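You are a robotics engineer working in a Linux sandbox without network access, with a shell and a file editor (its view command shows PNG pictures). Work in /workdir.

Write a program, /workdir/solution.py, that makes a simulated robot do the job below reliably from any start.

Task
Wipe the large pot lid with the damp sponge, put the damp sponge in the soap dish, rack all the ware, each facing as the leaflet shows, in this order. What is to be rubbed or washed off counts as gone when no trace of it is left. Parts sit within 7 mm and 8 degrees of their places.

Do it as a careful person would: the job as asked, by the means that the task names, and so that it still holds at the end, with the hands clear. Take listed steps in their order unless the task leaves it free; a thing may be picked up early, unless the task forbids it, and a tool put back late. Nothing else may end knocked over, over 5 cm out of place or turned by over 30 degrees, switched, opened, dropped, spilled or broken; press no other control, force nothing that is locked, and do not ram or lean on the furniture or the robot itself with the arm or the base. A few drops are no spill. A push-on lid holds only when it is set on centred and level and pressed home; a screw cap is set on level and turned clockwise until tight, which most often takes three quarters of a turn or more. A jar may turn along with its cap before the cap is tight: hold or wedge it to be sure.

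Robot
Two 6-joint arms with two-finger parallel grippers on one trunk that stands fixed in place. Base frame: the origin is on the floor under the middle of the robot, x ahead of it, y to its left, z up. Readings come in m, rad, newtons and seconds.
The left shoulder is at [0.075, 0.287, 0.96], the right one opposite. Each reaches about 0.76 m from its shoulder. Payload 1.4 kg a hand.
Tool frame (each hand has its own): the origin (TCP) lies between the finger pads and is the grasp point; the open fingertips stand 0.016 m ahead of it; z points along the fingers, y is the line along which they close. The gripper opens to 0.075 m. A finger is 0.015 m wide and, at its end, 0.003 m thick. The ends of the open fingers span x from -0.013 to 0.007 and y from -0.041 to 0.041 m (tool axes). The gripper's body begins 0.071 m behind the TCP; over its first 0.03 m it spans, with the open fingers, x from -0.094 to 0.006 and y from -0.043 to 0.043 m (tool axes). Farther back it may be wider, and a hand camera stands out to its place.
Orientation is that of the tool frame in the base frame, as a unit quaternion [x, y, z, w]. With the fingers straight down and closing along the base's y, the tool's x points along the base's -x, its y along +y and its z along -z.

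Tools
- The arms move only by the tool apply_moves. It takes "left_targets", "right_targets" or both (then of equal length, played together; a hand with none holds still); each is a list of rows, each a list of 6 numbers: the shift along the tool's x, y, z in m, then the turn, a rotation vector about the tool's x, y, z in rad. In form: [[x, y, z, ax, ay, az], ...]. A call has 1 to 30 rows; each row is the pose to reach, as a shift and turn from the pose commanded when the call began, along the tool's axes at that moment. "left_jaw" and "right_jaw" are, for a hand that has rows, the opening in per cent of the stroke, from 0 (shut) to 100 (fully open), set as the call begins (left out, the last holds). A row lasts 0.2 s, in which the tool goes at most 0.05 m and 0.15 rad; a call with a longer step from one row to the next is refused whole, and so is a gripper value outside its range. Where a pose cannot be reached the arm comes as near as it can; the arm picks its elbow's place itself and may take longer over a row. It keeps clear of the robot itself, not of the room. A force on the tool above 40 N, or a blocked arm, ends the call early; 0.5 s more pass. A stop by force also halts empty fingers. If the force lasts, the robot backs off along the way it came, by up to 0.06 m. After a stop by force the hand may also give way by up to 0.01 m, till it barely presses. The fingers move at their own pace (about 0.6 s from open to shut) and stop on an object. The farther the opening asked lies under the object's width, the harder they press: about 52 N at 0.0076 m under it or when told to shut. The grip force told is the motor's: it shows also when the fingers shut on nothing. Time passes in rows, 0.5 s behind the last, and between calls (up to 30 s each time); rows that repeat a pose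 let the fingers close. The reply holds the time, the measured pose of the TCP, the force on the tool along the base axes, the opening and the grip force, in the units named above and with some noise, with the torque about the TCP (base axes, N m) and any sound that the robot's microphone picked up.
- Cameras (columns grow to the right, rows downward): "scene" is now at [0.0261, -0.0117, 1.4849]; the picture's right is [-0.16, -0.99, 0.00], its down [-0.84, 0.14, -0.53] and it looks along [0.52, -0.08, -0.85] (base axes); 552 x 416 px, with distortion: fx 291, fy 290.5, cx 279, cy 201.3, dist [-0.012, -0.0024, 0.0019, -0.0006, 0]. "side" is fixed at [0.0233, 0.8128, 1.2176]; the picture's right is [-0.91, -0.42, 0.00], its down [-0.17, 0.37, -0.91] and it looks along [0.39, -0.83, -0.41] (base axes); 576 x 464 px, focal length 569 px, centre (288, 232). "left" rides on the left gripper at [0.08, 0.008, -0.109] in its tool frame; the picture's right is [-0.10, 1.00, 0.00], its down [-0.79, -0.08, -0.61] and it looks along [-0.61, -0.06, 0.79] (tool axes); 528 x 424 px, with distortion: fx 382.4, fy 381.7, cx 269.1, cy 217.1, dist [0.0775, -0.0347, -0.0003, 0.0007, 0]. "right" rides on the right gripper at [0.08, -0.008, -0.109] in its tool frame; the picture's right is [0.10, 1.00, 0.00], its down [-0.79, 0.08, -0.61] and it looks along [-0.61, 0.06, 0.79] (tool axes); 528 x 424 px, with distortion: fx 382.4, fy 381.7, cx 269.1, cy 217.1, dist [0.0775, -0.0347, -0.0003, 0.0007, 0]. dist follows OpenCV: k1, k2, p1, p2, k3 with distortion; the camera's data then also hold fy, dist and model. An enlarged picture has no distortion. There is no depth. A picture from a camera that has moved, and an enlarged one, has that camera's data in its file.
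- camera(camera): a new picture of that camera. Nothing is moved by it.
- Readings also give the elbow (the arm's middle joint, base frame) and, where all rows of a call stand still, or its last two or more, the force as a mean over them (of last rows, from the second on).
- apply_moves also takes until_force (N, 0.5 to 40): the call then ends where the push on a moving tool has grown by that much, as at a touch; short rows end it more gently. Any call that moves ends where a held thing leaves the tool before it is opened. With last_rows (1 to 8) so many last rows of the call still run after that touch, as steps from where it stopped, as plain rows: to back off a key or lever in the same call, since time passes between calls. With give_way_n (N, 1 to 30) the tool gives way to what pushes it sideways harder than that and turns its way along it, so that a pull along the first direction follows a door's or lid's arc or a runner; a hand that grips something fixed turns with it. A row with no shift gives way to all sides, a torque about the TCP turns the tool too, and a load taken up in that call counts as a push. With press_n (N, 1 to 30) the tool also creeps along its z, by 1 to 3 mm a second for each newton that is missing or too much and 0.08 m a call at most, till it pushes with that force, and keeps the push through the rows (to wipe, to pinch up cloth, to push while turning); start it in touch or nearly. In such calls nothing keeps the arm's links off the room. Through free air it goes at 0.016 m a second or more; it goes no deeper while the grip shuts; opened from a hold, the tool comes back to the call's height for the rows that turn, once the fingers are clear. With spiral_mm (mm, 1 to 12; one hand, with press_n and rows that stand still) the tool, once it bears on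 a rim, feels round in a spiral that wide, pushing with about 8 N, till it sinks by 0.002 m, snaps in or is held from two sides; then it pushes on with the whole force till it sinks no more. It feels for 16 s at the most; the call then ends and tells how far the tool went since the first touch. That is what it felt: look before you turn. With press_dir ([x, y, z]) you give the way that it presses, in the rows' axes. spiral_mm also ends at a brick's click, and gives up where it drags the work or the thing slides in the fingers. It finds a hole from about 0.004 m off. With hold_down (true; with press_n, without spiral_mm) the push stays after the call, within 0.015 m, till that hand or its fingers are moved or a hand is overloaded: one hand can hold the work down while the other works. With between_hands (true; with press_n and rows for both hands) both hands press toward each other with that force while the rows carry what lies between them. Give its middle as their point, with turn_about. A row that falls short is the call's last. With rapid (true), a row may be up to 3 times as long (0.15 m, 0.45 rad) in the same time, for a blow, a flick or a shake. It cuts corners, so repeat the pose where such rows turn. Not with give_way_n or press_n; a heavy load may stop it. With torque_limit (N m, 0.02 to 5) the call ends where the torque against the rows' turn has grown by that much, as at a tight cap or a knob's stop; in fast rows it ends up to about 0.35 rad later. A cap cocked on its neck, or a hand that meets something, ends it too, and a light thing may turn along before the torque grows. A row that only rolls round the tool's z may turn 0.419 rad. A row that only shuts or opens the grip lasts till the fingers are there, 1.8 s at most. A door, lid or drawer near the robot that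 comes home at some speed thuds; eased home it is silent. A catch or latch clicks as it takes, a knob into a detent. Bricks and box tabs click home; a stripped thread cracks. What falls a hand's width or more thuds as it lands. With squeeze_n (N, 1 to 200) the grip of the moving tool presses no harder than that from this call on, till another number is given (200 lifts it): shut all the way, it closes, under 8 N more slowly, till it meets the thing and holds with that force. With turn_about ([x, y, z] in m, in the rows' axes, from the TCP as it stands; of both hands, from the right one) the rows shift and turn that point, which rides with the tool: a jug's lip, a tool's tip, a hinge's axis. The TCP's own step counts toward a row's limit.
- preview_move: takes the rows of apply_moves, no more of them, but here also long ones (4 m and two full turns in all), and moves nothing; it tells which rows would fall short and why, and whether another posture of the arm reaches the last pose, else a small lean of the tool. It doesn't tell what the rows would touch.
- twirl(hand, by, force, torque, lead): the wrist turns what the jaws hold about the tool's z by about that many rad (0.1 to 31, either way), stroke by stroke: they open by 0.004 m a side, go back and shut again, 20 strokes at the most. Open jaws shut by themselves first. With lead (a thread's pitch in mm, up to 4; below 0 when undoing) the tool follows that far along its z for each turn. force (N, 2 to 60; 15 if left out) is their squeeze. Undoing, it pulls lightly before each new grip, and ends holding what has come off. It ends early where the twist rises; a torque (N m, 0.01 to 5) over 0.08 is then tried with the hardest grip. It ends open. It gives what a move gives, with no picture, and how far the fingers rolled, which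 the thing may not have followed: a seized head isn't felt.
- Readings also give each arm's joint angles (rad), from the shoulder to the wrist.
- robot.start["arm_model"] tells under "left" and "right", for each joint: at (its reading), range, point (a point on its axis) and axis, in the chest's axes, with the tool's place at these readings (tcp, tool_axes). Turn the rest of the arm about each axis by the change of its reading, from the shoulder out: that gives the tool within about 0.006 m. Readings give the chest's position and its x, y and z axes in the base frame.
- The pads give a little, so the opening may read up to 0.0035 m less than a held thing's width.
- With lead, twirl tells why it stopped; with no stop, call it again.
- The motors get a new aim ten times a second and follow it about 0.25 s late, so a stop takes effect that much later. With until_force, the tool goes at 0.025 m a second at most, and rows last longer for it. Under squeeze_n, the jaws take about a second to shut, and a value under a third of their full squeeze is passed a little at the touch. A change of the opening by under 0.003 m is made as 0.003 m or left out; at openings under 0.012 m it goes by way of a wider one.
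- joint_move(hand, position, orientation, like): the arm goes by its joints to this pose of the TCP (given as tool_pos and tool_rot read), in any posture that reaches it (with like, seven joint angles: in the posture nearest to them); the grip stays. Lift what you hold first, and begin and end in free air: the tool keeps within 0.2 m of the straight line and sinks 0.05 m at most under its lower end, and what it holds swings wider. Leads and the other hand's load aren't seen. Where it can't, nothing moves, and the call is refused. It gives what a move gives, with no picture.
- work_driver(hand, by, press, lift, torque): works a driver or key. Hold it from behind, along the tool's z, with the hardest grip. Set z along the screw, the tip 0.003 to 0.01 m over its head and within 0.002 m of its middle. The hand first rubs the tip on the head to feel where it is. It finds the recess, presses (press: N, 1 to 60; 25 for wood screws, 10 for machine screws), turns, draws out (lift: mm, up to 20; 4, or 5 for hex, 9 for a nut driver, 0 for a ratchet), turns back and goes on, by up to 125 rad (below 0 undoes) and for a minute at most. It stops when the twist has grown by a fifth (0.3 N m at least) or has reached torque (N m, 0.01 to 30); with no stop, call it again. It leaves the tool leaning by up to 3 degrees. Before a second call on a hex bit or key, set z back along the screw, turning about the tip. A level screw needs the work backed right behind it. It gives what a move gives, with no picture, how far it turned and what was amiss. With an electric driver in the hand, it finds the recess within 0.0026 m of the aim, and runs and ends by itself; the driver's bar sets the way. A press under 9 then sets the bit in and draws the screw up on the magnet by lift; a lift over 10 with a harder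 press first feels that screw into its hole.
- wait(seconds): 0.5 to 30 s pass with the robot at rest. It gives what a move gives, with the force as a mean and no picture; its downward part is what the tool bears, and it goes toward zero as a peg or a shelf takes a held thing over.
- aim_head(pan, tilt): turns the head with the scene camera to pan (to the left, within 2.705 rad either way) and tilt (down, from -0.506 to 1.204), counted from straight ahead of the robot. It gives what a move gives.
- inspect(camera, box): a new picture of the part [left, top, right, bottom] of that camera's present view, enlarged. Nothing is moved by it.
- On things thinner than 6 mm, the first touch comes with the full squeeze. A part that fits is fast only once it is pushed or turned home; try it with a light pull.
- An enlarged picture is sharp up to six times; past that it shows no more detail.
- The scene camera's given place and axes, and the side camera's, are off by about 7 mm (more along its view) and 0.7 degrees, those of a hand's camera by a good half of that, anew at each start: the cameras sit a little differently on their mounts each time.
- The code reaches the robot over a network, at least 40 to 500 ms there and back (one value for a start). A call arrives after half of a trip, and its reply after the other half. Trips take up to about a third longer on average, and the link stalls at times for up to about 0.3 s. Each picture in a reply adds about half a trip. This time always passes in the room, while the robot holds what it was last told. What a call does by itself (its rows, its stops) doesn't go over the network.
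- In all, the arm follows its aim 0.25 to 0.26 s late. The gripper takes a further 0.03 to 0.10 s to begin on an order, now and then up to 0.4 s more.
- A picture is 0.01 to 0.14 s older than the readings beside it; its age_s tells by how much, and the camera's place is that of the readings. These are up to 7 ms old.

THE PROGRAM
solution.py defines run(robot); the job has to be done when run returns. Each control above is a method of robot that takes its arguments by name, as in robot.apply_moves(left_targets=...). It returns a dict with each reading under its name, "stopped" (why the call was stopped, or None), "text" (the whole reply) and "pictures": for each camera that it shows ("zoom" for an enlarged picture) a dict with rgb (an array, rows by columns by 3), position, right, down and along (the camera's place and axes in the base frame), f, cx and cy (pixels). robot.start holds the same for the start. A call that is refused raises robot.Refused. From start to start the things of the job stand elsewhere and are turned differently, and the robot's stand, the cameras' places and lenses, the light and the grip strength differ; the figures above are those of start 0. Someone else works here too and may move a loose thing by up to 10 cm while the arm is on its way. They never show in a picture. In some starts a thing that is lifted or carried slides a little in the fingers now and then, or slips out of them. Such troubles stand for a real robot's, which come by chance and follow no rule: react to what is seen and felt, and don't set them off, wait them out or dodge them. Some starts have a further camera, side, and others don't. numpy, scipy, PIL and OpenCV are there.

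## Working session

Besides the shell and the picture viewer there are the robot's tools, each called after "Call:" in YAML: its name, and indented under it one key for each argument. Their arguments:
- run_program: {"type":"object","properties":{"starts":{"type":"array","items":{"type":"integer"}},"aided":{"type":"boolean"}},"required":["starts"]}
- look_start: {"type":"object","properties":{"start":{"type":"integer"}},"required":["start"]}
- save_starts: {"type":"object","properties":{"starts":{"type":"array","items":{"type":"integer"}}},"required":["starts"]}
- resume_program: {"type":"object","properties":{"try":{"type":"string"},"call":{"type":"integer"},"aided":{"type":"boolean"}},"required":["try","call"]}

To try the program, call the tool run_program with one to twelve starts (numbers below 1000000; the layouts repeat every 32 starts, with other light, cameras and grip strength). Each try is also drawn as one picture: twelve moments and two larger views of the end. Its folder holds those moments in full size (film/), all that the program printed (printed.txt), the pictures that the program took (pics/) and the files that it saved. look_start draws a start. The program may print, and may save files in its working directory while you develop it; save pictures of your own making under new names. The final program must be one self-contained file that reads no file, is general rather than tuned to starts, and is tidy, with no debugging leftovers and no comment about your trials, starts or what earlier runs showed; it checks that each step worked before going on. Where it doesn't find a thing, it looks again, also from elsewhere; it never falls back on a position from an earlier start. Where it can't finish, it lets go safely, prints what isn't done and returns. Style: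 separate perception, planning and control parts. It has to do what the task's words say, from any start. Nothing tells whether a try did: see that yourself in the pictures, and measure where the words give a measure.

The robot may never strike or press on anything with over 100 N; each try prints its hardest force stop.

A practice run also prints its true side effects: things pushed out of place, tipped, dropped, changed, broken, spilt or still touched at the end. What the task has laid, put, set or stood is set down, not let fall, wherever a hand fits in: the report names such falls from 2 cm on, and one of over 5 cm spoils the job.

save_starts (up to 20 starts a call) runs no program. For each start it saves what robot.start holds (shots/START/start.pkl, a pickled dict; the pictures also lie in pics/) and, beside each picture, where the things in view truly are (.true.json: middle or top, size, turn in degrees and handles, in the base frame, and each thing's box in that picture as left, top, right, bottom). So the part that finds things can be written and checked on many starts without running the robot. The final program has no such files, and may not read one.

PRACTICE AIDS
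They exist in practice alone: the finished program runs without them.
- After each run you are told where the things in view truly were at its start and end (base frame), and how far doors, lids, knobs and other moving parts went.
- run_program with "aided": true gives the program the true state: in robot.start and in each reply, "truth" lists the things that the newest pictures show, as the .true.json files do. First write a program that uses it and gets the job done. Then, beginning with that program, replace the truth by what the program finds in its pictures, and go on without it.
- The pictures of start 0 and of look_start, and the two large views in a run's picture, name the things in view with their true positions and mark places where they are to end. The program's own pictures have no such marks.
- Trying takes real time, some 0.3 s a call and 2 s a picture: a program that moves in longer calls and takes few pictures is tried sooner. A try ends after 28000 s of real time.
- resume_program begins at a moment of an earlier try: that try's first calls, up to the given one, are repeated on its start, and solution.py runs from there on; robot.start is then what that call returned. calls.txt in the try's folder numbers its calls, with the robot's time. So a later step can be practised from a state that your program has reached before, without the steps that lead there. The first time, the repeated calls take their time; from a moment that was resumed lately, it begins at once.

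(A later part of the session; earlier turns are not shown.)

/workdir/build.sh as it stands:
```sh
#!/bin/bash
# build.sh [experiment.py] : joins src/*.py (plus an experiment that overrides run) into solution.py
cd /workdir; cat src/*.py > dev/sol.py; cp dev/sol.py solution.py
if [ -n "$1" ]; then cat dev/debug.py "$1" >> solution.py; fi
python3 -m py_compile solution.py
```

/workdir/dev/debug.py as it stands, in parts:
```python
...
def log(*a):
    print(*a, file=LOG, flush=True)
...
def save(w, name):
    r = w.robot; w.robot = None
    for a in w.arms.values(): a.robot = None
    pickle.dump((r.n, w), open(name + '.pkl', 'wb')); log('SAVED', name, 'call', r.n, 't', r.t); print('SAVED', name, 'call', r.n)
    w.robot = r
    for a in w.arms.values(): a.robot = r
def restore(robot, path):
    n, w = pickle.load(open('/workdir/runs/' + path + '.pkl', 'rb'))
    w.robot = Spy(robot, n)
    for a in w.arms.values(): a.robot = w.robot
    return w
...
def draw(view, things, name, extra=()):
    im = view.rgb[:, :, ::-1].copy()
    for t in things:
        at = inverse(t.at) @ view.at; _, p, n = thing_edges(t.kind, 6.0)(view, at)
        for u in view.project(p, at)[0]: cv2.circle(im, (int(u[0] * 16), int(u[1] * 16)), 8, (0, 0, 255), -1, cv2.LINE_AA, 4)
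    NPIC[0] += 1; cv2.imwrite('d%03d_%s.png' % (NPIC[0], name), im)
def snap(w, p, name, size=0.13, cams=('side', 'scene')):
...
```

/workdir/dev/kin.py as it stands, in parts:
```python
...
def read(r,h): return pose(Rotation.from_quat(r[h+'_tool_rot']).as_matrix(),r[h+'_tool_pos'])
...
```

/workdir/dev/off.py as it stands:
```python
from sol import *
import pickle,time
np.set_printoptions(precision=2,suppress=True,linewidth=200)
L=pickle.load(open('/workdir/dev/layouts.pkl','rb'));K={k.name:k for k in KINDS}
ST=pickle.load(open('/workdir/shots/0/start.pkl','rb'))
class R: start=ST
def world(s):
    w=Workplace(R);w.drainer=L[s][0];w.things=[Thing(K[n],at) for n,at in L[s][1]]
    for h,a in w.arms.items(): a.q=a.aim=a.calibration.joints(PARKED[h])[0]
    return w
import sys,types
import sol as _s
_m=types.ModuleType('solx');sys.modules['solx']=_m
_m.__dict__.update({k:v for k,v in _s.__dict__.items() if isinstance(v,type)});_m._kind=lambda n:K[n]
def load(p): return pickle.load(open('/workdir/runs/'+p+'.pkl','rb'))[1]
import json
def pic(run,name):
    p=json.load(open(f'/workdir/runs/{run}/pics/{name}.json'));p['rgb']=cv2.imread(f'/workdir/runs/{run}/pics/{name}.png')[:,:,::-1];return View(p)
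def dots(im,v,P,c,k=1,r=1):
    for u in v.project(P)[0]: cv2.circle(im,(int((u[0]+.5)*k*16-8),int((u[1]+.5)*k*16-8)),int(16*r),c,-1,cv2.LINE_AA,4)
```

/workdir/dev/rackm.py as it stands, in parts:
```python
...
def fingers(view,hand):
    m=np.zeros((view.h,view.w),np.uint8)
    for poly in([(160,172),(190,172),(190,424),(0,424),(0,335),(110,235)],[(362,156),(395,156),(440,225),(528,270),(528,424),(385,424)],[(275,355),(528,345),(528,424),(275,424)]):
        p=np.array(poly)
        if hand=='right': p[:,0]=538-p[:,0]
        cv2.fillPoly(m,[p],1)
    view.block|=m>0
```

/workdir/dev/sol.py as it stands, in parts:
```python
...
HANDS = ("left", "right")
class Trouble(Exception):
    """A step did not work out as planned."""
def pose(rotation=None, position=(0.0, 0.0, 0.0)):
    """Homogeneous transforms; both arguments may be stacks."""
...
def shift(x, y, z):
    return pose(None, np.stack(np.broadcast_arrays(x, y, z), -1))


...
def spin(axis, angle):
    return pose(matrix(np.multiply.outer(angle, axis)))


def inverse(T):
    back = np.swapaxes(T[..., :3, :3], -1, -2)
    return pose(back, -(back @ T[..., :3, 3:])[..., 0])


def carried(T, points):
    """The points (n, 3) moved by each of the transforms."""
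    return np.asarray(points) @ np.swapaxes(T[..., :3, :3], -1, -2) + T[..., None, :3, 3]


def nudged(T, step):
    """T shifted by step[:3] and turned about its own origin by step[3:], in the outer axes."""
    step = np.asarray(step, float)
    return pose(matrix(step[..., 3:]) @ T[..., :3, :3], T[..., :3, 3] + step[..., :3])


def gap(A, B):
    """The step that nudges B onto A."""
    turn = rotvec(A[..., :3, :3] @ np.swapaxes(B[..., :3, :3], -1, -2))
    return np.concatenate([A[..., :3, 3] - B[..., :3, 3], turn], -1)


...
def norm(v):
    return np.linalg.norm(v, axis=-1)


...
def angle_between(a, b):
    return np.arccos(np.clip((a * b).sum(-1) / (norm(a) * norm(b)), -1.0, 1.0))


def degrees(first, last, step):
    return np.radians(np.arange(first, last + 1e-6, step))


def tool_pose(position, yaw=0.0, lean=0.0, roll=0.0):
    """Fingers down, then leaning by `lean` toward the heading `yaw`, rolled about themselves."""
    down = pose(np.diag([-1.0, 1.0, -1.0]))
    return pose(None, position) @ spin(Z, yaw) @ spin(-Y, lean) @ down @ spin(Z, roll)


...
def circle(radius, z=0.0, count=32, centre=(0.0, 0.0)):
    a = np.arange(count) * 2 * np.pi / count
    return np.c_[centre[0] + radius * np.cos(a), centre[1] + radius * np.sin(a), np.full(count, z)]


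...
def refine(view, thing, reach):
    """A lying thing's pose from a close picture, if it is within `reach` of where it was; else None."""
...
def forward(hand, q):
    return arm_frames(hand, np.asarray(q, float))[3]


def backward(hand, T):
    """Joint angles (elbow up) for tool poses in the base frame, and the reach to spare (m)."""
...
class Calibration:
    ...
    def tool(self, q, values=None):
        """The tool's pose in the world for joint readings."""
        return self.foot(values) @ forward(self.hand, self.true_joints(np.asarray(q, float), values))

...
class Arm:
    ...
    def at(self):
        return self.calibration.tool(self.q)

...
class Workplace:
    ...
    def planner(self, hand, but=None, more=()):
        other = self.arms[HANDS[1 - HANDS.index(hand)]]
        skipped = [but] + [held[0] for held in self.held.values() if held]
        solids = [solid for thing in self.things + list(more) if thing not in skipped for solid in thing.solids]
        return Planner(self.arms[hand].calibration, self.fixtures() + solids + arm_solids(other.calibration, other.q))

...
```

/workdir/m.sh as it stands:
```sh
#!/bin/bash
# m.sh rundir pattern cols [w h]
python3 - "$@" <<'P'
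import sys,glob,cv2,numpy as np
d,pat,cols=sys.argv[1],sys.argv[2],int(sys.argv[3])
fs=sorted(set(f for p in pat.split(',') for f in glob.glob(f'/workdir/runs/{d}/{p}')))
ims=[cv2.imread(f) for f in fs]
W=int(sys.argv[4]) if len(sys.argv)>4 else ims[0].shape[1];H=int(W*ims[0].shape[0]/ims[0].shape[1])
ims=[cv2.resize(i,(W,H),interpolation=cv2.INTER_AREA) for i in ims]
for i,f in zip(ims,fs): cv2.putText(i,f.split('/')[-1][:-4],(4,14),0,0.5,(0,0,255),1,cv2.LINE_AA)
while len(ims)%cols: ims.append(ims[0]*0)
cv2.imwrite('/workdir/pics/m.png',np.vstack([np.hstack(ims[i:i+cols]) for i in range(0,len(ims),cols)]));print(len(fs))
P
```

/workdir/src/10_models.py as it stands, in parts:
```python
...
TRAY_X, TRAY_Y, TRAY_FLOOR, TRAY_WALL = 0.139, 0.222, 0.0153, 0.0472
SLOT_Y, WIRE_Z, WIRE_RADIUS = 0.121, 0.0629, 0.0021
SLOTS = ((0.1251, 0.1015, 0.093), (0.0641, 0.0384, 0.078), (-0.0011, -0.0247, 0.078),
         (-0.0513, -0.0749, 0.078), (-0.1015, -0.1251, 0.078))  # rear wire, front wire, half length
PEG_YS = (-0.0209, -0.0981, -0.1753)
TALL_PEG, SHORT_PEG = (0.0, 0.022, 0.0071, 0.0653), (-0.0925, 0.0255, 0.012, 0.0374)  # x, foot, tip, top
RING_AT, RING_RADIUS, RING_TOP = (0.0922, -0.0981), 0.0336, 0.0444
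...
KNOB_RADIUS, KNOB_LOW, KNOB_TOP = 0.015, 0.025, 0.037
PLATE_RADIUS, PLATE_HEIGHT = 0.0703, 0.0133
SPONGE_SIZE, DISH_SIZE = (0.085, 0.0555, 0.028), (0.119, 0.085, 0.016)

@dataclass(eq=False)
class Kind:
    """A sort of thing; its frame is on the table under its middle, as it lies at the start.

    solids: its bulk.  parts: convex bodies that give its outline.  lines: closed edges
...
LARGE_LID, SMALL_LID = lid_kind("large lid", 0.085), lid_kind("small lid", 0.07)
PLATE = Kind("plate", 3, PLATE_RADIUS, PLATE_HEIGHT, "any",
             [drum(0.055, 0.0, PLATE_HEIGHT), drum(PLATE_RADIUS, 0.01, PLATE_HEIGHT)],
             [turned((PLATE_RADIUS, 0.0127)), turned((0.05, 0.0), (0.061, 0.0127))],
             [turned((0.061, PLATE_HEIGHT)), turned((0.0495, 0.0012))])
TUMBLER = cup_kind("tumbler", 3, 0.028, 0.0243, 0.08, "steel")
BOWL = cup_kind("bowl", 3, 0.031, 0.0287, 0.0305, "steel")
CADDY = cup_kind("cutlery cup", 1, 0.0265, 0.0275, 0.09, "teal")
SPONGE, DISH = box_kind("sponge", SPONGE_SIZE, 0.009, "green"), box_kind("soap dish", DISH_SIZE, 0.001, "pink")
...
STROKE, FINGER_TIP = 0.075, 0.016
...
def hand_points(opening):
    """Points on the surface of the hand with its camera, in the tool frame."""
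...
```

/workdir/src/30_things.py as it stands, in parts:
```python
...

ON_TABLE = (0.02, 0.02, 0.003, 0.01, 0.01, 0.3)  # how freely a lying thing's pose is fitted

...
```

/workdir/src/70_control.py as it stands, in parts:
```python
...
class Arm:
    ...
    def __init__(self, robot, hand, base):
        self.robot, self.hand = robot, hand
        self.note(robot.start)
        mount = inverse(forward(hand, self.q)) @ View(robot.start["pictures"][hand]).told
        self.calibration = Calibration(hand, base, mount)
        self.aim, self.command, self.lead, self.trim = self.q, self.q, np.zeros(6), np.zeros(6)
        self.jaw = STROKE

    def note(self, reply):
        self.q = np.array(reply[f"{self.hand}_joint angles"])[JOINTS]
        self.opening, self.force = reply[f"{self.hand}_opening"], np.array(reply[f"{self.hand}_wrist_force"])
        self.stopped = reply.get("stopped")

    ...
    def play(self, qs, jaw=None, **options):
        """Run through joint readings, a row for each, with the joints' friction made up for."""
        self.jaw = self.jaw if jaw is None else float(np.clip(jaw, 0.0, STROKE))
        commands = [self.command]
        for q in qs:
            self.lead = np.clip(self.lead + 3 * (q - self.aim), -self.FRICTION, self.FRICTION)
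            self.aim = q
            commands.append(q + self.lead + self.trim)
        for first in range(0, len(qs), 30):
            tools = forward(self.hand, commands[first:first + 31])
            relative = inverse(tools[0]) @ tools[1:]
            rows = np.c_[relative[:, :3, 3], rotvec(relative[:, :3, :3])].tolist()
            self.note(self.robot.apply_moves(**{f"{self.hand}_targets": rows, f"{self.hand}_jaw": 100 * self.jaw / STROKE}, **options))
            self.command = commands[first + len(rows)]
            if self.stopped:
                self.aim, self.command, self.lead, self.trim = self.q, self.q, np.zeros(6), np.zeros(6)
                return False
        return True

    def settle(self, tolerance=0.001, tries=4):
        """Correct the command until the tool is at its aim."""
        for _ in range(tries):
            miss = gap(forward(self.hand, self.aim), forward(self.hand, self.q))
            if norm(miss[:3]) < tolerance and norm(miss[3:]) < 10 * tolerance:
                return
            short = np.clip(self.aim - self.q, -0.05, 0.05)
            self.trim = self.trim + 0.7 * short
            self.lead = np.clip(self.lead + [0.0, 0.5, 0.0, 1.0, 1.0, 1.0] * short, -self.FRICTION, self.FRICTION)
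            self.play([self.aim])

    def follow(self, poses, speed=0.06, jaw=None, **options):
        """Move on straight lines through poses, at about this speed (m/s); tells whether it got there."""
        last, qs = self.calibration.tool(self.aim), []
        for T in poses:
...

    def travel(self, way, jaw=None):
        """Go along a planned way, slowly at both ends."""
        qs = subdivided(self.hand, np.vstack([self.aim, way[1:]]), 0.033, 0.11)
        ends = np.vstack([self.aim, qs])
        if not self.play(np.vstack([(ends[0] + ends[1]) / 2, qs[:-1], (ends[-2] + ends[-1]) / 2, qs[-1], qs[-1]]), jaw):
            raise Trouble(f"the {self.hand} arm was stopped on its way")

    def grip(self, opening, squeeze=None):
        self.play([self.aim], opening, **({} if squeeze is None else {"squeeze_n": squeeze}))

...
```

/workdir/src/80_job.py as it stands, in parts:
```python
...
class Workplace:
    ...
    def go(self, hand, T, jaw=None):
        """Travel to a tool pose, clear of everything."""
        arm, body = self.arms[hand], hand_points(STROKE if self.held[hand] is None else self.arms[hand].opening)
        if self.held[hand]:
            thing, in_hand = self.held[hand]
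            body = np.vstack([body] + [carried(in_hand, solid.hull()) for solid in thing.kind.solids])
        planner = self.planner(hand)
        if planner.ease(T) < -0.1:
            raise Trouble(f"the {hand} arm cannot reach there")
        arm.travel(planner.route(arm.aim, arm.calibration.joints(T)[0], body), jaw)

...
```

View /workdir/pics/m.png

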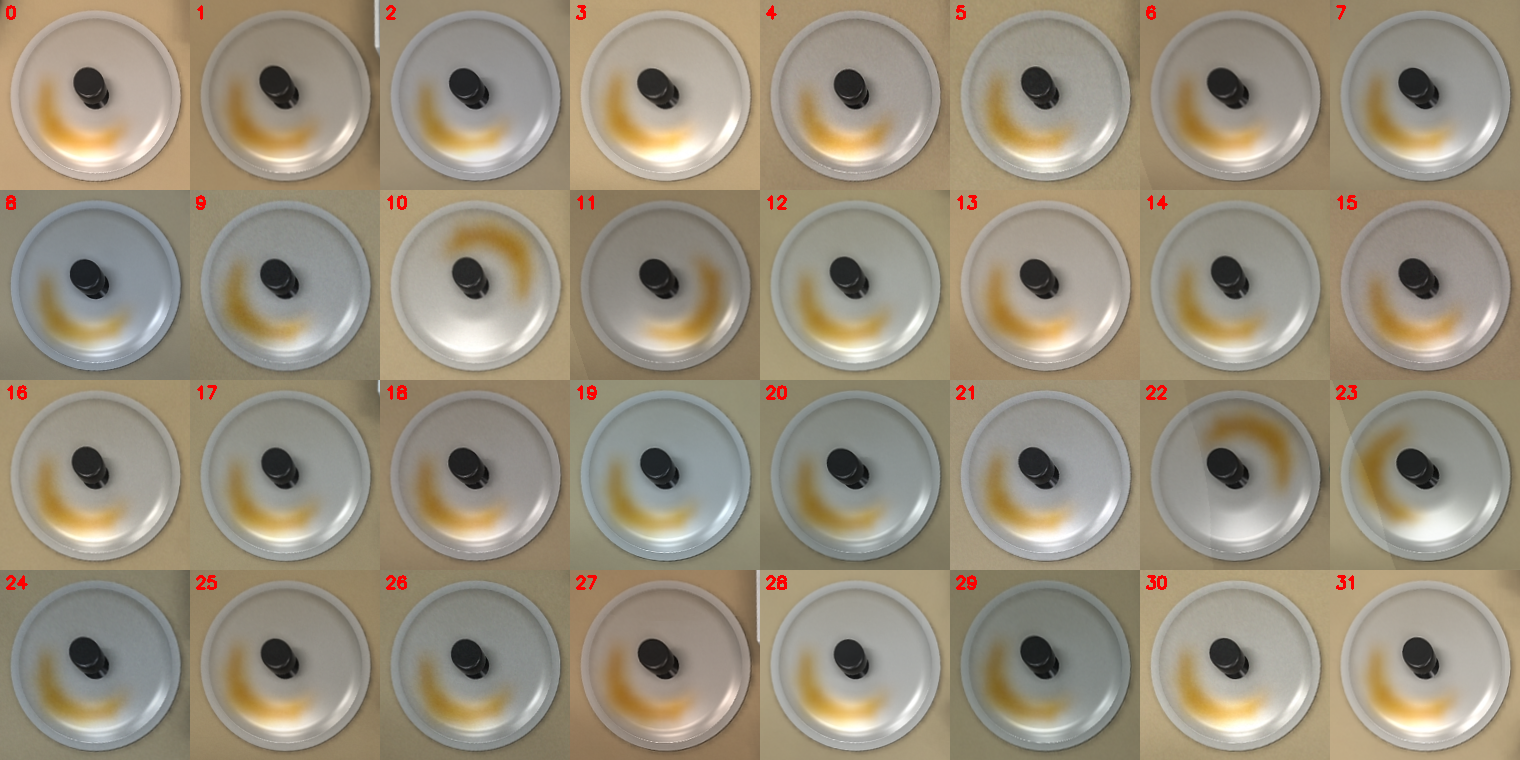

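```bash
cd /workdir && cat > src/60_grasps.py <<'P'
# ======================================================================================
# Planning: grasps and the ways into the seats
# ======================================================================================

LOOK_BACK, NEAR_BACK, LOOK_HEIGHT, LIFT = 0.11, 0.04, 0.105, 0.06


@dataclass
class Handling:
    """How a kind of thing is taken; grasps and holds are tool poses in the thing's frame."""
    grasps: np.ndarray  # as the fingers shut
    holds: np.ndarray  # once the thing hangs in them
    costs: np.ndarray
    jaw: float  # the opening on the way in
    widths: tuple  # the openings that tell that it is held
    release: float  # the opening that lets it go
    squeeze: float


def from_above(height, leans, best, *rest):
    grasps = tool_pose(height * Z, 0.0, np.radians(leans))
    return Handling(grasps, grasps, np.abs(np.array(leans) - best) / 90, *rest)


def by_flange():
    """A plate is pinched by its flange from the side; as it is lifted it lines up with the fingers."""
    tips, rolls = shift(0.0, 0.0, -FINGER_TIP), np.tile([-np.pi / 2, np.pi / 2], 3)
    slopes = np.repeat(np.radians([30, 36, 42]), 2)
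    return Handling(tool_pose((-0.061, 0.0, PLATE_HEIGHT), 0.0, np.pi / 2 - slopes, rolls) @ tips,
                    tool_pose((-0.0625, 0.0, FLANGE_Z), 0.0, np.pi / 2, rolls) @ tips,
                    3 * (slopes - slopes[0]), 0.016, (0.0008, 0.009), 0.012, 50.0)


LEANS = range(-20, 61, 10)
BY_KNOB = from_above(0.035, (-39, -35, -30, -25, 25, 35, 45, 55), -35, 0.06, (0.024, 0.034), 0.046, 50.0)
HANDLING = {SPONGE: from_above(0.026, range(-20, 41, 10), 0, STROKE, (0.025, 0.062), 0.064, 20.0),
            LARGE_LID: BY_KNOB, SMALL_LID: BY_KNOB, PLATE: by_flange(),
            TUMBLER: from_above(0.066, LEANS, 15, STROKE, (0.043, 0.056), 0.061, 35.0),
            BOWL: from_above(0.023, LEANS, 15, STROKE, (0.052, 0.064), 0.066, 35.0),
            CADDY: from_above(0.076, LEANS, 15, STROKE, (0.047, 0.059), 0.065, 25.0)}


def spins_of(kind):
    """The turns about its own axis that leave a thing as it is."""
    return spin(Z, degrees(0, 355, 7.5 if kind.round else 180))


def ways_to_take(grasps):
    """For each grasp the tool poses from which to look, halfway, near, at the thing, and lifted."""
    back = grasps @ shift(0.0, 0.0, -LOOK_BACK)
    lowest = carried(back, hand_points(0.03))[..., 2].min(-1)
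    look, near = shift(0.0, 0.0, np.maximum(LOOK_HEIGHT - lowest, 0.0)) @ back, grasps @ shift(0.0, 0.0, -NEAR_BACK)
    return np.stack([look, (look + near) / 2, near, grasps, shift(0.0, 0.0, LIFT) @ grasps], -3)


def ways_to_stand(kind, seat, hold):
    """Tool poses (hovering, lined up, seated, withdrawn) that stand a held thing on its seat, and their costs."""
    seated = seat @ spins_of(kind) @ hold
    above = RIDGES[kind] - seat[2, 3]
    return np.stack([shift(0.0, 0.0, above + 0.04) @ seated, shift(0.0, 0.0, above + 0.015) @ seated, seated,
                     seated @ shift(0.0, 0.0, -0.06)], 1), np.zeros(len(seated))


def ways_to_slot(kind, seat, hold, drainer):
    """The same for a lid or plate: its rim dips between the wires, it is put upright, and it goes down.

    Where the reach is short, the hand leans toward the robot, and the slot turns the thing in the fingers.
    """
    leans = degrees(0, 30 if kind is PLATE else 15, 5)
    upright = (seat @ spins_of(kind) @ hold)[:, None]
    seated = nudged(upright, np.c_[np.zeros((len(leans), 3)), np.outer(-leans, drainer[:3, 1] * np.sign(drainer[0, 0]))])
    seated = seated @ inverse(shift(0.0, 0.0, 0.012)) + (upright @ shift(0.0, 0.0, 0.012) - upright)
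    flange = shift(0.0, 0.0, FLANGE_Z if kind is PLATE else 0.0)
    middle = (seat @ flange)[:3, 3]
    rim = carried(seated @ inverse(hold) @ flange, circle(kind.radius, 0.0, 96))
    tip = np.take_along_axis(rim, rim[..., 2].argmin(-1)[..., None, None], -2)[..., 0, :]
    across = (middle - 0.006 * drainer[:3, 0] - tip) @ drainer[:3, 0]
    dipped = pose(None, across[..., None] * drainer[:3, 0] + (WIRE_Z - 0.009 - tip[..., 2:]) * Z) @ seated
    ways = [shift(0.0, 0.0, 0.055) @ dipped, shift(0.0, 0.0, 0.025) @ dipped, dipped,
            shift(0.0, 0.0, WIRE_Z - 0.011 + kind.radius - middle[2]) @ seated, seated, seated @ shift(0.0, 0.0, -0.05)]
    return np.stack(ways, 2).reshape(-1, len(ways), 4, 4), np.tile(2.5 * leans, len(upright))


def ways_to_seat(kind, seat, hold, drainer):
    return ways_to_stand(kind, seat, hold) if kind in RIDGES else ways_to_slot(kind, seat, hold, drainer)


def merits(planner, ways, opening):
    """How good each way is, from 0 to 3, by reach and clearance; minus infinity where it cannot be gone."""
    ease, room = planner.ease(ways).min(-1), np.full(len(ways), -1.0)
    room[ease > 0] = planner.room(ways[ease > 0], hand_points(opening)).min(-1)
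    return np.where(room > 0.002, np.minimum(ease / 0.3, 1.0) + 2 * np.minimum(room / 0.018, 1.0), -np.inf)


@dataclass
class Plan:
    """A hand, its grasp on a thing (in the thing's frame) and how the thing then hangs in it."""
    merit: float
    hand: str
    thing: Thing
    grasp: np.ndarray
    hold: np.ndarray


def best_way_in(planner, kind, seat, hold, drainer):
    """The merit and the tool poses of the best way to bring a held thing to its seat."""
    ways, costs = ways_to_seat(kind, seat, hold, drainer)
    scores = merits(planner, ways, HANDLING[kind].release) - costs
    return scores.max(), ways[scores.argmax()]


def plans_for(planner, thing, merit_of_hold):
    """The plans for taking a thing with one hand; merit_of_hold tells how well a hold serves afterwards."""
    handling, plans = HANDLING[thing.kind], []
    for grasp, hold, cost in zip(handling.grasps, handling.holds, handling.costs):
        grasps = spins_of(thing.kind) @ grasp
        taking = merits(planner, ways_to_take(thing.at @ grasps), handling.jaw)
        using = merit_of_hold(hold) if taking.max() > -np.inf else -np.inf
        if using > -np.inf:
            merit = 0.6 * min(taking.max(), using) + 0.2 * (taking.max() + using) - cost
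            plans.append(Plan(merit, planner.calibration.hand, thing, grasps[taking.argmax()], hold))
    return plans


P
python3 - <<'P'
s=open('/workdir/src/10_models.py').read()
s=s.replace("PLATE_RADIUS, PLATE_HEIGHT = 0.0703, 0.0133","PLATE_RADIUS, PLATE_HEIGHT, FLANGE_Z = 0.0703, 0.0133, 0.0127")
s=s.replace("""

@dataclass(eq=False)
class Thing:""","""

def in_slot(k):
    return shift(SLOTS[k][0] - 0.0045, SLOT_Y, 0.1035 if k == 0 else 0.089)


# Where the leaflet wants the ware, in its order and in the drainer's frame.
SEATS = ([(kind, in_slot(k) @ spin(-Y, np.pi / 2)) for k, kind in enumerate((LARGE_LID, SMALL_LID))]
         + [(PLATE, in_slot(k) @ spin(Y, np.pi / 2) @ shift(0.0, 0.0, -FLANGE_Z)) for k in (2, 3, 4)]
         + [(kind, shift(peg[0], y, TRAY_FLOOR)) for kind, peg in ((TUMBLER, TALL_PEG), (BOWL, SHORT_PEG)) for y in PEG_YS]
         + [(CADDY, shift(*RING_AT, TRAY_FLOOR))])
RIDGES = {TUMBLER: TALL_PEG[3], BOWL: SHORT_PEG[3], CADDY: RING_TOP, SPONGE: DISH_SIZE[2]}  # the top of each seat


@dataclass(eq=False)
class Thing:""")
open('/workdir/src/10_models.py','w').write(s)
P
./build.sh; cd dev; cat > t25.py <<'P'
from off import *
import sys
def lean(p): return round(np.degrees(angle_between(p.grasp[:3,2],-Z)))
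for s in [int(x) for x in sys.argv[1:]] or range(32):
    w=world(s);D=w.drainer;t0=time.time();o=''
    sp=[t for t in w.things if t.kind is SPONGE][0];sp.at=[t for t in w.things if t.kind is DISH][0].at@shift(0,0,0.003)
    todo=list(SEATS)
    while todo:
        for kind,seat in todo:
            plans=[]
            for h in HANDS:
                cache={}
                for t in w.things:
                    if t.kind is kind and not t.done:
                        pl=w.planner(h,t)
                        def f(hold):
                            k=hold.tobytes()
                            if k not in cache: cache[k]=best_way_in(pl,kind,D@seat,hold,D)[0]
                            return cache[k]
                        plans+=plans_for(pl,t,f)
            if plans: break
        else: o+=' FAIL '+str([k.name for k,_ in todo]);break
        p=max(plans,key=lambda p:p.merit);o+=' %s:%s%d/%.1f'%(kind.name[:2],p.hand[0],lean(p),p.merit)
        p.thing.at=D@seat;p.thing.done=True;todo=[x for x in todo if x[1] is not seat]
    print(s,'%.0fs'%(time.time()-t0),o,flush=True)
P
python3 t25.py
```

```text
0 8s  la:l35/2.4 sm:l35/2.1 pl:l60/2.4 pl:r54/1.7 pl:r48/0.9 tu:r30/2.8 tu:r40/2.7 tu:r40/2.7 bo:r20/2.4 bo:r40/2.2 bo:r40/2.1 cu:r50/2.6
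1 7s  la:l35/2.4 pl:l60/2.0 pl:r54/1.7 pl:r54/1.3 tu:l60/2.5 tu:r50/2.6 tu:r50/2.6 bo:r30/2.3 bo:r40/2.2 bo:r40/2.1 FAIL ['small lid', 'cutlery cup']
2 8s  la:l35/3.0 pl:l60/2.3 pl:r60/2.4 pl:r60/2.4 tu:r50/2.6 tu:r40/2.7 tu:r40/2.7 bo:r30/2.3 bo:r40/2.2 bo:r40/2.1 cu:r60/2.2 FAIL ['small lid']
3 9s  la:l35/3.0 pl:l60/2.3 pl:r54/2.0 tu:l50/2.6 tu:r50/2.6 tu:r40/2.7 bo:r30/2.3 bo:r40/2.2 pl:r60/2.4 bo:r40/2.1 cu:r60/2.1 FAIL ['small lid']
4 8s  la:l35/2.7 sm:l35/2.1 pl:l60/2.4 pl:r54/2.2 pl:r60/2.4 tu:r30/2.8 tu:r30/2.8 tu:r30/2.8 bo:r20/2.4 bo:r40/2.2 bo:r40/2.1 cu:r40/2.7
5 8s  la:l35/2.5 pl:l60/2.2 pl:r54/2.0 pl:r48/1.0 tu:r40/2.7 tu:r40/2.7 tu:r40/2.7 bo:r20/2.4 bo:r40/2.2 bo:r40/2.1 cu:r60/2.2 FAIL ['small lid']
6 6s  la:l35/2.9 sm:l35/2.1 pl:l60/2.3 pl:r54/1.6 pl:r60/1.9 tu:l60/2.5 tu:r60/2.2 tu:r60/2.5 bo:r50/2.3 bo:r40/2.2 bo:r40/1.9 FAIL ['cutlery cup']
7 8s  la:l35/3.0 pl:l60/2.3 pl:r54/2.0 pl:r48/1.0 tu:r40/2.7 tu:r40/2.7 tu:r30/2.8 bo:r20/2.4 bo:r40/2.2 bo:r40/2.1 cu:r50/2.6 FAIL ['small lid']
8 8s  la:l35/3.0 sm:l35/2.2 pl:r60/2.4 pl:l60/2.4 pl:r48/1.8 tu:r30/2.8 tu:r30/2.8 tu:r20/2.9 bo:r20/2.4 bo:r40/2.2 bo:r40/2.1 cu:r40/2.7
9 8s  la:l35/3.0 pl:l60/2.4 pl:r60/2.1 pl:r54/0.6 tu:r30/2.8 tu:r30/2.8 tu:r30/2.8 bo:r20/2.4 bo:r40/2.2 bo:r40/2.1 cu:r40/2.7 FAIL ['small lid']
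10 8s  la:l35/2.7 pl:l60/2.4 pl:r54/1.9 pl:r54/1.9 tu:r40/2.7 tu:r40/2.7 tu:r30/2.7 bo:r20/2.4 bo:r40/2.2 bo:r40/2.1 cu:r50/2.6 FAIL ['small lid']
11 8s  la:l35/2.7 pl:l60/2.2 pl:r54/1.9 pl:r48/1.0 tu:r50/2.6 tu:r50/2.6 tu:r40/2.7 bo:r30/2.3 bo:r40/2.2 bo:r40/2.1 cu:r60/2.2 FAIL ['small lid']
12 7s  la:l30/1.5 pl:l60/1.5 pl:r60/2.0 pl:r54/1.7 tu:r60/2.5 tu:r50/2.2 tu:r60/2.5 bo:r50/2.3 bo:r40/2.2 bo:r30/1.9 FAIL ['small lid', 'cutlery cup']
13 8s  la:l35/3.0 pl:l60/2.4 pl:r60/2.2 pl:r60/1.3 tu:r40/2.7 tu:r30/2.8 tu:r30/2.8 bo:r20/2.4 bo:r40/2.2 bo:r40/2.1 cu:r50/2.6 FAIL ['small lid']
14 8s  la:l35/2.2 pl:r54/2.0 pl:r60/2.4 pl:l60/2.4 tu:r40/2.7 tu:r40/2.7 tu:r40/2.7 bo:r20/2.4 bo:r40/2.2 bo:r40/2.1 cu:r50/2.5 FAIL ['small lid']
15 7s  la:l35/3.0 sm:l35/2.0 pl:l60/2.4 pl:r54/2.0 pl:r48/1.1 tu:r50/2.6 tu:r40/2.7 tu:r40/2.7 bo:r20/2.4 bo:r40/2.2 bo:r40/2.1 cu:r60/2.2
16 10s  pl:r60/1.0 pl:l60/2.2 pl:r60/2.2 tu:r50/2.6 tu:r50/2.3 tu:r60/2.5 bo:r30/2.3 bo:r40/2.2 bo:r40/2.1 FAIL ['large lid', 'small lid', 'cutlery cup']
17 7s  la:l35/2.7 sm:l35/2.2 pl:l60/2.2 pl:r54/2.0 pl:r48/1.1 tu:r40/2.7 tu:r40/2.7 tu:r40/2.7 bo:r20/2.4 bo:r40/2.2 bo:r40/2.1 cu:r60/2.2
18 16s  tu:l60/2.5 tu:l50/2.6 tu:l60/2.5 cu:r50/2.6 FAIL ['large lid', 'small lid', 'plate', 'plate', 'plate', 'bowl', 'bowl', 'bowl']
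19 7s  la:l35/3.0 sm:l35/2.0 pl:l60/2.4 pl:r54/2.0 pl:r48/1.0 tu:r30/2.8 tu:r30/2.8 tu:r20/2.9 bo:r20/2.4 bo:r40/2.2 bo:r40/2.1 cu:r40/2.7
20 9s  la:l35/3.0 pl:l60/2.4 pl:r54/2.0 pl:r48/1.3 tu:l40/2.7 tu:r40/2.7 tu:r40/2.7 bo:r20/2.4 bo:r40/2.2 bo:r40/2.1 cu:r60/2.2 FAIL ['small lid']
21 8s  la:l25/0.9 pl:l60/2.0 pl:r60/2.4 tu:r60/1.9 tu:r60/2.2 tu:r60/2.5 bo:r50/2.3 bo:r40/2.2 bo:r30/1.9 FAIL ['small lid', 'plate', 'cutlery cup']
22 8s  la:l35/3.0 pl:l60/2.4 pl:r54/2.0 pl:r60/2.1 tu:r40/2.7 tu:r40/2.7 tu:r40/2.7 bo:r20/2.4 bo:r40/2.2 bo:r40/2.1 cu:r50/2.5 FAIL ['small lid']
23 6s  la:l35/2.2 sm:l35/1.1 pl:l60/1.8 pl:r54/1.9 pl:r48/1.0 tu:l60/2.5 tu:r50/2.6 tu:r50/2.6 bo:r30/2.3 bo:r40/2.2 bo:r40/2.0 FAIL ['cutlery cup']
24 8s  la:l35/3.0 pl:l60/2.3 pl:r54/2.0 pl:r48/1.0 tu:r50/2.6 tu:r40/2.7 tu:r40/2.7 bo:r20/2.4 bo:r40/2.2 bo:r40/2.1 cu:r60/2.2 FAIL ['small lid']
25 7s  la:l35/2.9 sm:l35/1.0 pl:l60/2.3 pl:r60/2.4 pl:r54/2.0 tu:r40/2.7 tu:r40/2.7 tu:r40/2.7 bo:r20/2.4 bo:r40/2.2 bo:r40/2.1 cu:r50/2.4
26 7s  la:l35/2.7 sm:l35/2.1 pl:l60/2.3 pl:r48/1.9 pl:r60/1.2 tu:r40/2.7 tu:r40/2.7 tu:r40/2.7 bo:r20/2.4 bo:r40/2.2 bo:r40/2.1 cu:r50/2.2
27 8s  la:l35/3.0 pl:l60/2.4 pl:r54/2.2 pl:r48/1.0 tu:l30/2.8 tu:r30/2.8 tu:r30/2.8 bo:r20/2.4 bo:r40/2.2 bo:r40/2.0 cu:r50/2.6 FAIL ['small lid']
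28 9s  la:l35/2.9 pl:l60/2.4 pl:r60/2.0 pl:r48/1.0 tu:r20/2.9 tu:r20/2.9 tu:r20/2.9 bo:r20/2.4 bo:r40/2.2 bo:r40/2.1 cu:r40/2.7 FAIL ['small lid']
29 7s  la:l35/2.2 pl:l60/2.0 pl:r54/1.7 pl:r54/1.6 tu:r50/2.6 tu:r50/2.6 tu:r50/2.6 bo:r30/2.3 bo:r40/2.2 bo:r40/2.1 cu:r60/1.9 FAIL ['small lid']
30 8s  la:l35/2.3 pl:l60/2.0 pl:r48/1.0 pl:r48/1.0 tu:r50/2.6 tu:r40/2.7 tu:r40/2.7 bo:r20/2.4 bo:r40/2.2 bo:r40/2.1 cu:r60/2.2 FAIL ['small lid']
31 8s  la:l35/2.2 pl:l60/2.0 pl:r60/2.3 pl:r60/2.2 tu:r40/2.7 tu:r40/2.7 tu:r40/2.7 bo:r20/2.4 bo:r40/2.2 bo:r40/2.1 cu:r60/2.2 FAIL ['small lid']
```

```bash
cd /workdir/dev; cat > t26.py <<'P'
from off import *
import sys
Ls=(-45,-39,-35,-30,-25,-20,-15,0,15,25,35,45,55,65)
print(' '*22,'  '.join('%7d'%l for l in Ls))
for s in [int(x) for x in sys.argv[1:]] or range(32):
    w=world(s);D=w.drainer
    lg=[t for t in w.things if t.kind is LARGE_LID][0];lg.at=D@SEATS[0][1]
    t=[t for t in w.things if t.kind is SMALL_LID][0];pl=w.planner('left',t);o=''
    for l in Ls:
        g=tool_pose(0.035*Z,0,np.radians(l))
        a=merits(pl,ways_to_take(t.at@spins_of(t.kind)@g),0.06).max();b=best_way_in(pl,t.kind,D@SEATS[1][1],g,D)[0]
        o+='  '+'/'.join('%.1f'%x if x>-9 else ' - ' for x in (a,b))
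    print('%2d'%s,'%.2f %.2f'%tuple(t.at[:2,3]),'%.2f %5.2f'%tuple(D[:2,3]),o)
P
python3 t26.py 0 1 2 3 5 7 9 10 12 13 14 16 21 28
```

```text
                           -45      -39      -35      -30      -25      -20      -15        0       15       25       35       45       55       65
 0 0.63 0.20 0.61 -0.13   1.8/1.4  2.7/1.7  2.6/2.0  2.3/ -   2.1/ -   2.1/ -    - / -    - / -    - / -   2.6/ -   3.0/ -   3.0/ -   3.0/ -    - / - 
 1 0.72 0.38 0.65  0.01    - /1.6   - /1.9   - /2.0   - / -    - / -    - / -    - / -    - / -    - / -    - / -    - / -   2.2/ -   3.0/ -    - / - 
 2 0.72 0.33 0.62 -0.00    - /1.9   - /1.9   - /2.0   - / -    - / -    - / -    - / -    - / -    - / -    - / -    - / -   2.8/ -   3.0/ -    - / - 
 3 0.76 0.37 0.61  0.05    - /1.9   - /1.9   - /2.0   - / -    - / -    - / -    - / -    - / -    - / -    - / -    - / -    - / -    - / -    - / - 
 5 0.67 0.30 0.63 -0.05   1.3/1.6   - /1.9   - /2.0   - / -    - / -    - / -    - / -    - / -    - / -    - / -   3.0/ -   3.0/ -   3.0/ -    - / - 
 7 0.75 0.34 0.59 -0.01    - /1.9   - /1.9   - /2.0   - / -    - / -    - / -    - / -    - / -    - / -    - / -    - / -    - / -   1.3/ -    - / - 
 9 0.71 0.28 0.57 -0.07    - /1.9   - /1.9   - /2.0   - / -    - / -    - / -    - / -    - / -    - / -    - / -    - / -    - / -   2.4/ -    - / - 
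10 0.69 0.26 0.60 -0.10    - /1.6   - /1.9   - /2.0   - / -    - / -    - / -    - / -    - / -    - / -    - / -    - / -   3.0/ -   3.0/ -    - / - 
12 0.74 0.34 0.69 -0.01    - /1.4   - /1.7   - /1.7   - / -    - / -    - / -    - / -    - / -    - / -    - / -    - / -    - / -   3.0/ -    - / - 
13 0.69 0.30 0.58 -0.05    - /1.9   - /1.9   - /2.0   - / -    - / -    - / -    - / -    - / -    - / -    - / -    - / -   3.0/ -   3.0/ -    - / - 
14 0.68 0.38 0.63 -0.10    - /1.4   - /1.7   - /1.9   - / -    - / -    - / -    - / -    - / -    - / -    - / -   2.4/ -   3.0/ -   3.0/ -    - / - 
16 0.66 0.22 0.69 -0.11   0.9/ -   1.1/ -    - / -    - / -    - / -    - / -    - / -    - / -    - / -    - / -   3.0/ -   3.0/ -   3.0/ -    - / - 
21 0.70 0.34 0.70  0.02    - /1.3   - /1.7   - /1.4   - / -    - / -    - / -    - / -    - / -    - / -    - / -    - / -   3.0/ -   3.0/ -    - / - 
28 0.67 0.19 0.56 -0.16   1.1/1.6   - /1.9   - /2.0   - / -    - / -    - / -    - / -    - / -    - / -    - / -   1.6/ -   3.0/ -   3.0/ -    - / - 
```

```bash
cd /workdir && python3 - <<'P'
s=open('src/70_control.py').read()
s=s.replace("""            self.command = commands[first + len(rows)]
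            if self.stopped:
                self.aim, self.command, self.lead, self.trim = self.q, self.q, np.zeros(6), np.zeros(6)
                return False
        return True
""","""            self.command = commands[first + len(rows)]
            if self.stopped:
                way = np.vstack([np.linspace(a, b, 30) for a, b in zip(commands[first:first + 30], commands[first + 1:])])
                self.command = way[norm(forward(self.hand, way)[:, :3, 3] - forward(self.hand, self.q)[:3, 3]).argmin()]
                self.aim, self.adrift = self.command - self.lead - self.trim, True
                return False
        return True

    def anchor(self):
        \"\"\"After a stop the commanded pose is known only roughly; in free air, set it afresh.\"\"\"
        if self.adrift:
            T = forward(self.hand, self.q)
            try:
                self.note(self.robot.joint_move(hand=self.hand, position=T[:3, 3].tolist(), like=np.insert(self.q, 2, 0.0).tolist(),
                                                orientation=Rotation.from_matrix(T[:3, :3]).as_quat().tolist()))
            except self.robot.Refused:
                return
            self.aim = self.command = backward(self.hand, T)[0]
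            self.lead, self.trim, self.adrift = np.zeros(6), np.zeros(6), False
""")
s=s.replace("        self.jaw = STROKE\n","        self.jaw, self.adrift = STROKE, False\n")
s=s.replace("""    def travel(self""","""    def feel(self, T, force=8.0):
        \"\"\"Move to a pose unless something is in the way; gives the distance that is left.\"\"\"
        left = norm(gap(T, self.at)[:3])
        for _ in range(3):
            before, arrived = left, self.follow([T], 0.025, until_force=force)
            left = norm(gap(T, self.at)[:3])
            if arrived or left < 0.005 or left > before - 0.004:
                break
        return left

    def travel(self""")
open('src/70_control.py','w').write(s)
s=open('src/60_grasps.py').read()
s=s.replace("""def from_above(height, leans, best, *rest):
    grasps = tool_pose(height * Z, 0.0, np.radians(leans))
""","""def from_above(height, leans, best, *rest):
    \"\"\"Grasps that pinch a thing's axis at this height, with the hand leaning by these degrees.\"\"\"
    grasps = tool_pose(height * Z, 0.0, np.radians(leans)) @ shift(0.0, 0.0, -0.006)
""")
s=s.replace("from_above(0.035, (-39, -35, -30, -25, 25, 35, 45, 55), -35","from_above(0.031, (-39, -35, -30, -25, 0, 20, 35, 45, 52, 58), -35")
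s=s.replace("SPONGE: from_above(0.026","SPONGE: from_above(0.02").replace("from_above(0.066","from_above(0.062").replace("from_above(0.023","from_above(0.018").replace("from_above(0.076","from_above(0.074")
open('src/60_grasps.py','w').write(s)
s=open('src/80_job.py').read()
s=s.replace("""        planner = self.planner(hand)
        if planner.ease(T)""","""        planner = self.planner(hand)
        arm.anchor()
        if planner.ease(T)""")
open('src/80_job.py','w').write(s)
P
cat > src/85_steps.py <<'P'
# ======================================================================================
# Taking things and putting them down
# ======================================================================================

class Handler(Workplace):
    """Takes things and sets them down, and checks each of these steps."""

    def look_closely(self, hand, thing, reach):
        view = self.arms[hand].look()
        at = refine(view, thing, reach)
        TRACE("look", view, thing, at)
        if at is None:
            raise Trouble(f"the {thing.kind.name} is not where it was")
        thing.at = at

    def check_grip(self, hand):
        thing = self.held[hand][0]
        least, most = HANDLING[thing.kind].widths
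        if not least < self.arms[hand].opening < most:
            raise Trouble(f"the {thing.kind.name} is not in the fingers")

    def take(self, plan):
        hand, thing, arm, handling = plan.hand, plan.thing, self.arms[plan.hand], HANDLING[plan.thing.kind]
        self.go(hand, ways_to_take(thing.at @ plan.grasp)[0], handling.jaw)
        self.look_closely(hand, thing, 0.02)
        arm.follow(ways_to_take(thing.at @ plan.grasp)[1:3], 0.1)
        arm.settle(0.0015)
        self.look_closely(hand, thing, 0.006)
        grasp, lifted = ways_to_take(thing.at @ plan.grasp)[3:]
        arm.follow([grasp @ shift(0.0, 0.0, -0.025)])
        if arm.feel(grasp) > 0.008:
            raise Trouble(f"the fingers do not get round the {thing.kind.name}")
        arm.settle()
        arm.grip(0.0, 15.0)
        self.held[hand] = (thing, inverse(plan.hold))
        TRACE("shut", arm, thing)
        self.check_grip(hand)
        if thing.kind is not PLATE:
            arm.grip(0.0, handling.squeeze)
        arm.follow([lifted], 0.05)
        arm.grip(0.0, handling.squeeze)
        TRACE("lifted", arm, thing)
        self.check_grip(hand)

    def put(self, hand, seat):
        arm, (thing, in_hand) = self.arms[hand], self.held[hand]
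        handling = HANDLING[thing.kind]
        merit, way = best_way_in(self.planner(hand), thing.kind, seat, inverse(in_hand), self.drainer)
        self.go(hand, way[0])
        self.check_grip(hand)
        TRACE("hover", arm, thing)
        arm.follow([way[1]])
        arm.settle()
        for T in way[2:-1]:
            left = arm.feel(T, 10.0)
            TRACE("in", arm, thing, left)
        arm.grip(handling.release)
        self.held[hand], thing.at = None, seat
        arm.follow([way[-1]], 0.05)
        TRACE("out", arm, thing)


P
cat >> dev/debug.py <<'P'
W=[None]
def TRACE(what,*a):
    w=W[0]
    if what=='look':
        v,t,at=a;log('  look',t.kind.name,getattr(v,'score',None),None if at is None else gap(at,t.at)*1000);draw(v,[Thing(t.kind,t.at if at is None else at)],'look')
    else:
        arm,t=a[:2];log('  '+what,t.kind.name,'open',arm.opening,'F',arm.force,'miss',gap(arm.at,arm.calibration.tool(arm.aim))*1000,a[2:],'t',w.robot.t)
        if what in('hover','out'):
            v=arm.look();at=arm.at@w.held[arm.hand][1] if w.held[arm.hand] else t.at;draw(v,[Thing(t.kind,at)],what)
def resume(robot,path):
    w=restore(robot,path);w.__class__=Handler;W[0]=w
    for a in w.arms.values(): a.__dict__.setdefault('adrift',False)
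    return w
def one(w,kind): return [t for t in w.things if t.kind is kind and not t.done][0]
P
cat > dev/e8.py <<'P'
def run(robot):
    w=resume(robot,'015_start0/calibrated');h='left';a=w.arms[h];D=w.drainer
    sp,lid,dish=one(w,SPONGE),one(w,LARGE_LID),one(w,DISH)
    pl=w.planner(h,sp)
    plan=max(plans_for(pl,sp,lambda H:3),key=lambda p:p.merit);log(plan.merit,plan.grasp)
    w.take(plan);p=lid.at[:3,3]+[0,0,0.02]
    snap(w,sp.at[:3,3]+[0,0,0.06],'held',0.1,('side','scene','left'))
    save(w,'sponge')
    def at(ang,r,z,tilt): 
        S=shift(*p[:2],0)@spin(Z,ang)@shift(r,0,z)@spin(Y,tilt)@spin(Z,np.pi/2)
        c=np.array([S@plan.hold,S@spin(Z,np.pi)@plan.hold]);return c
    angs=degrees(70,215,15);C=np.array([at(x,0.058,0.008,np.radians(14)) for x in angs]);e=pl.ease(C);log(e.T);k=e.min(0).argmax();C=C[:,k]
    w.go(h,shift(0,0,0.05)@C[0]);a.follow([shift(0,0,0.01)@C[0]]);a.settle();f0=a.force;log(f0)
    for dz in (0,-0.004,-0.008):
        a.follow([shift(0,0,dz)@C[0]]*2,0.02);log(dz,a.force-f0,gap(a.at,C[0])*1000)
    snap(w,p,'down',0.11)
    for i in range(1,len(C),3):
        a.follow(shift(0,0,-0.008)@C[i:i+3],0.04);log(i,a.force-f0,gap(a.at,C[i:i+3][-1])*1000,a.opening);snap(w,p,'w%d'%i,0.11)
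    a.follow([shift(0,0,0.08)@C[-1]]);w.go(h,tool_pose((0.36,0.0,0.14)));snap(w,p,'after',0.11)
P
./build.sh dev/e8.py
```

```text
(no output)
```

Call:
resume_program:
  try: "015_start0"
  call: 58

```text
start 0: the program crashed; ended at 144 s after 10 calls; force stops 0; side effects: drainer sponge is still touched; picture: runs/022_start0/film.png
truly, at the start (base frame, m): 
truly, at the end (base frame, m): 
Traceback (most recent call last):
  File "solution.py", line 1456, in run
    w.take(plan);p=lid.at[:3,3]+[0,0,0.02]
    ~~~~~~^^^^^^
  File "solution.py", line 1353, in take
    self.check_grip(hand)
    ~~~~~~~~~~~~~~~^^^^^^
  File "solution.py", line 1330, in check_grip
    raise Trouble(f"the {thing.kind.name} is not in the fingers")
solx.Trouble: the sponge is not in the fingers
```

```bash
cd /workdir; cat runs/022_start0/log.txt | cut -c1-200; ./m.sh 022_start0 'd0*.png' 2
```

```text
2.79424150590536 [[-0.98  0.    0.17 -0.  ]
 [ 0.    1.    0.    0.  ]
 [-0.17  0.   -0.98  0.03]
 [ 0.    0.    0.    1.  ]]
  look sponge 0.8400423722844159 [-2.07 -2.94 -1.91 -9.    4.82  0.46]
  look sponge 0.8565000411840042 [ -1.42   0.93   2.25 -40.55  -6.19  -1.27]
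  shut sponge open 0.0283 F [-0.6  0.8  3.6] miss [ 2.1  -2.77 -0.96 -7.1  -9.1   4.48] () t 140.1
  lifted sponge open 0.0185 F [-0.5 -0.4 -0.7] miss [-1.74  1.26 -1.61  5.38  4.49  3.87] () t 143.7
2
```

View /workdir/pics/m.png

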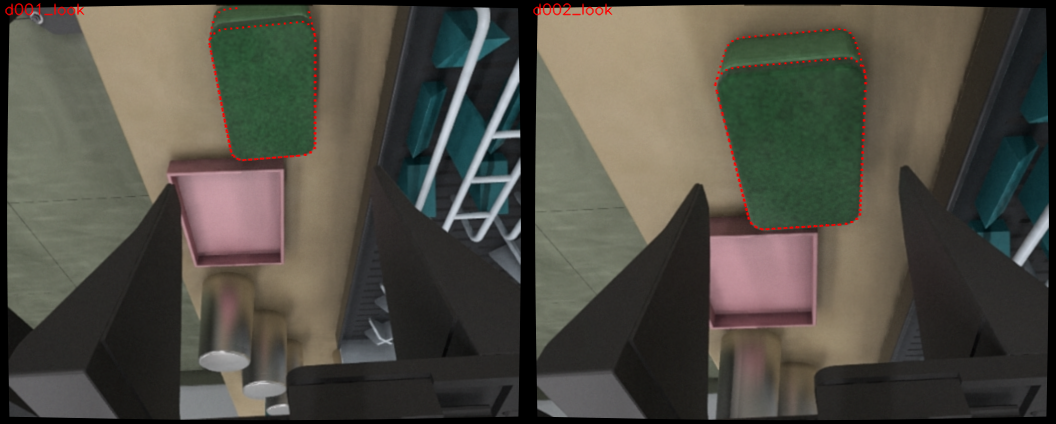

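```bash
cd /workdir && python3 - <<'P'
s=open('src/60_grasps.py').read()
s=s.replace("STROKE, (0.025, 0.062), 0.064, 20.0)","STROKE, (0.015, 0.06), 0.064, 10.0)")
open('src/60_grasps.py','w').write(s)
s=open('src/85_steps.py').read()
s=s.replace("arm.grip(0.0, 15.0)","arm.grip(0.0, min(handling.squeeze, 15.0))")
open('src/85_steps.py','w').write(s)
s=open('src/30_things.py').read()
s=s.replace("ON_TABLE = (0.02, 0.02, 0.003, 0.01, 0.01, 0.3)","ON_TABLE = (0.02, 0.02, 0.001, 0.001, 0.001, 0.3)")
open('src/30_things.py','w').write(s)
P
./build.sh dev/e8.py
```

```text
(no output)
```

Call:
resume_program:
  try: "015_start0"
  call: 58

```text
start 0: the program ran to its end; ended at 182 s after 39 calls; force stops 0; side effects: drainer sponge is still touched; picture: runs/023_start0/film.png
truly, at the start (base frame, m): 
truly, at the end (base frame, m): 
SAVED sponge call 75
```

```bash
cd /workdir; cat runs/023_start0/log.txt | cut -c1-200; ./m.sh 023_start0 'd00[4-9]*.png,d01*.png' 2 760
```

```text
2.79424150590536 [[-0.98  0.    0.17 -0.  ]
 [ 0.    1.    0.    0.  ]
 [-0.17  0.   -0.98  0.03]
 [ 0.    0.    0.    1.  ]]
  look sponge 0.8241517358891572 [-1.89 -2.35 -1.11 -0.08  0.11 -1.18]
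  look sponge 0.7859306709630317 [-1.35  1.53  0.33 -0.1  -0.11  0.44]
  shut sponge open 0.0362 F [-0.4 -0.2  2.4] miss [-0.04 -0.26  0.85  1.03  1.35 -4.06] () t 142.2
  lifted sponge open 0.0331 F [ 0.   0.6 -1.1] miss [-2.43  1.44 -0.83  6.42  6.65 -7.86] () t 145.8
SAVED sponge call 75 t 145.8
[[-0.72 -0.97 -0.96 -0.65 -0.31  0.05  0.41  0.56  0.62  0.73]
 [ 0.78  0.93  0.98  0.82  0.69  0.6   0.55  0.27 -0.09 -0.44]]
[-0.6  0.1  0.9]
0 [0.6 0.  3.2] [ 0.12  0.22  2.31  1.66 -0.23  7.7 ]
-0.004 [0.9 0.2 4.1] [ 0.14  0.17 -0.86  1.44 -2.67  9.58]
-0.008 [-0.6  1.1  9. ] [ 0.19 -0.2  -4.33 -0.65  0.89 11.34]
1 [2.3 0.4 3.2] [ 12.3    0.54  -3.91  -7.17 -53.81  -2.58] 0.0335
4 [1.8 1.6 2.1] [  6.05   1.7   -5.59   3.34 -26.91  -1.03] 0.0335
  call 91 apply_moves t 173.0 None ['left hand out of reach, approached as far as the arm can: row 14 (row 14: joint 6 at its end (1 is at the shoulder); short by 0.005 m and 0.052 rad)']
7 [-0.2  1.7  3.3] [  -5.04   24.98   -7.51   21.73    0.75 -317.47] 0.0335
5
```

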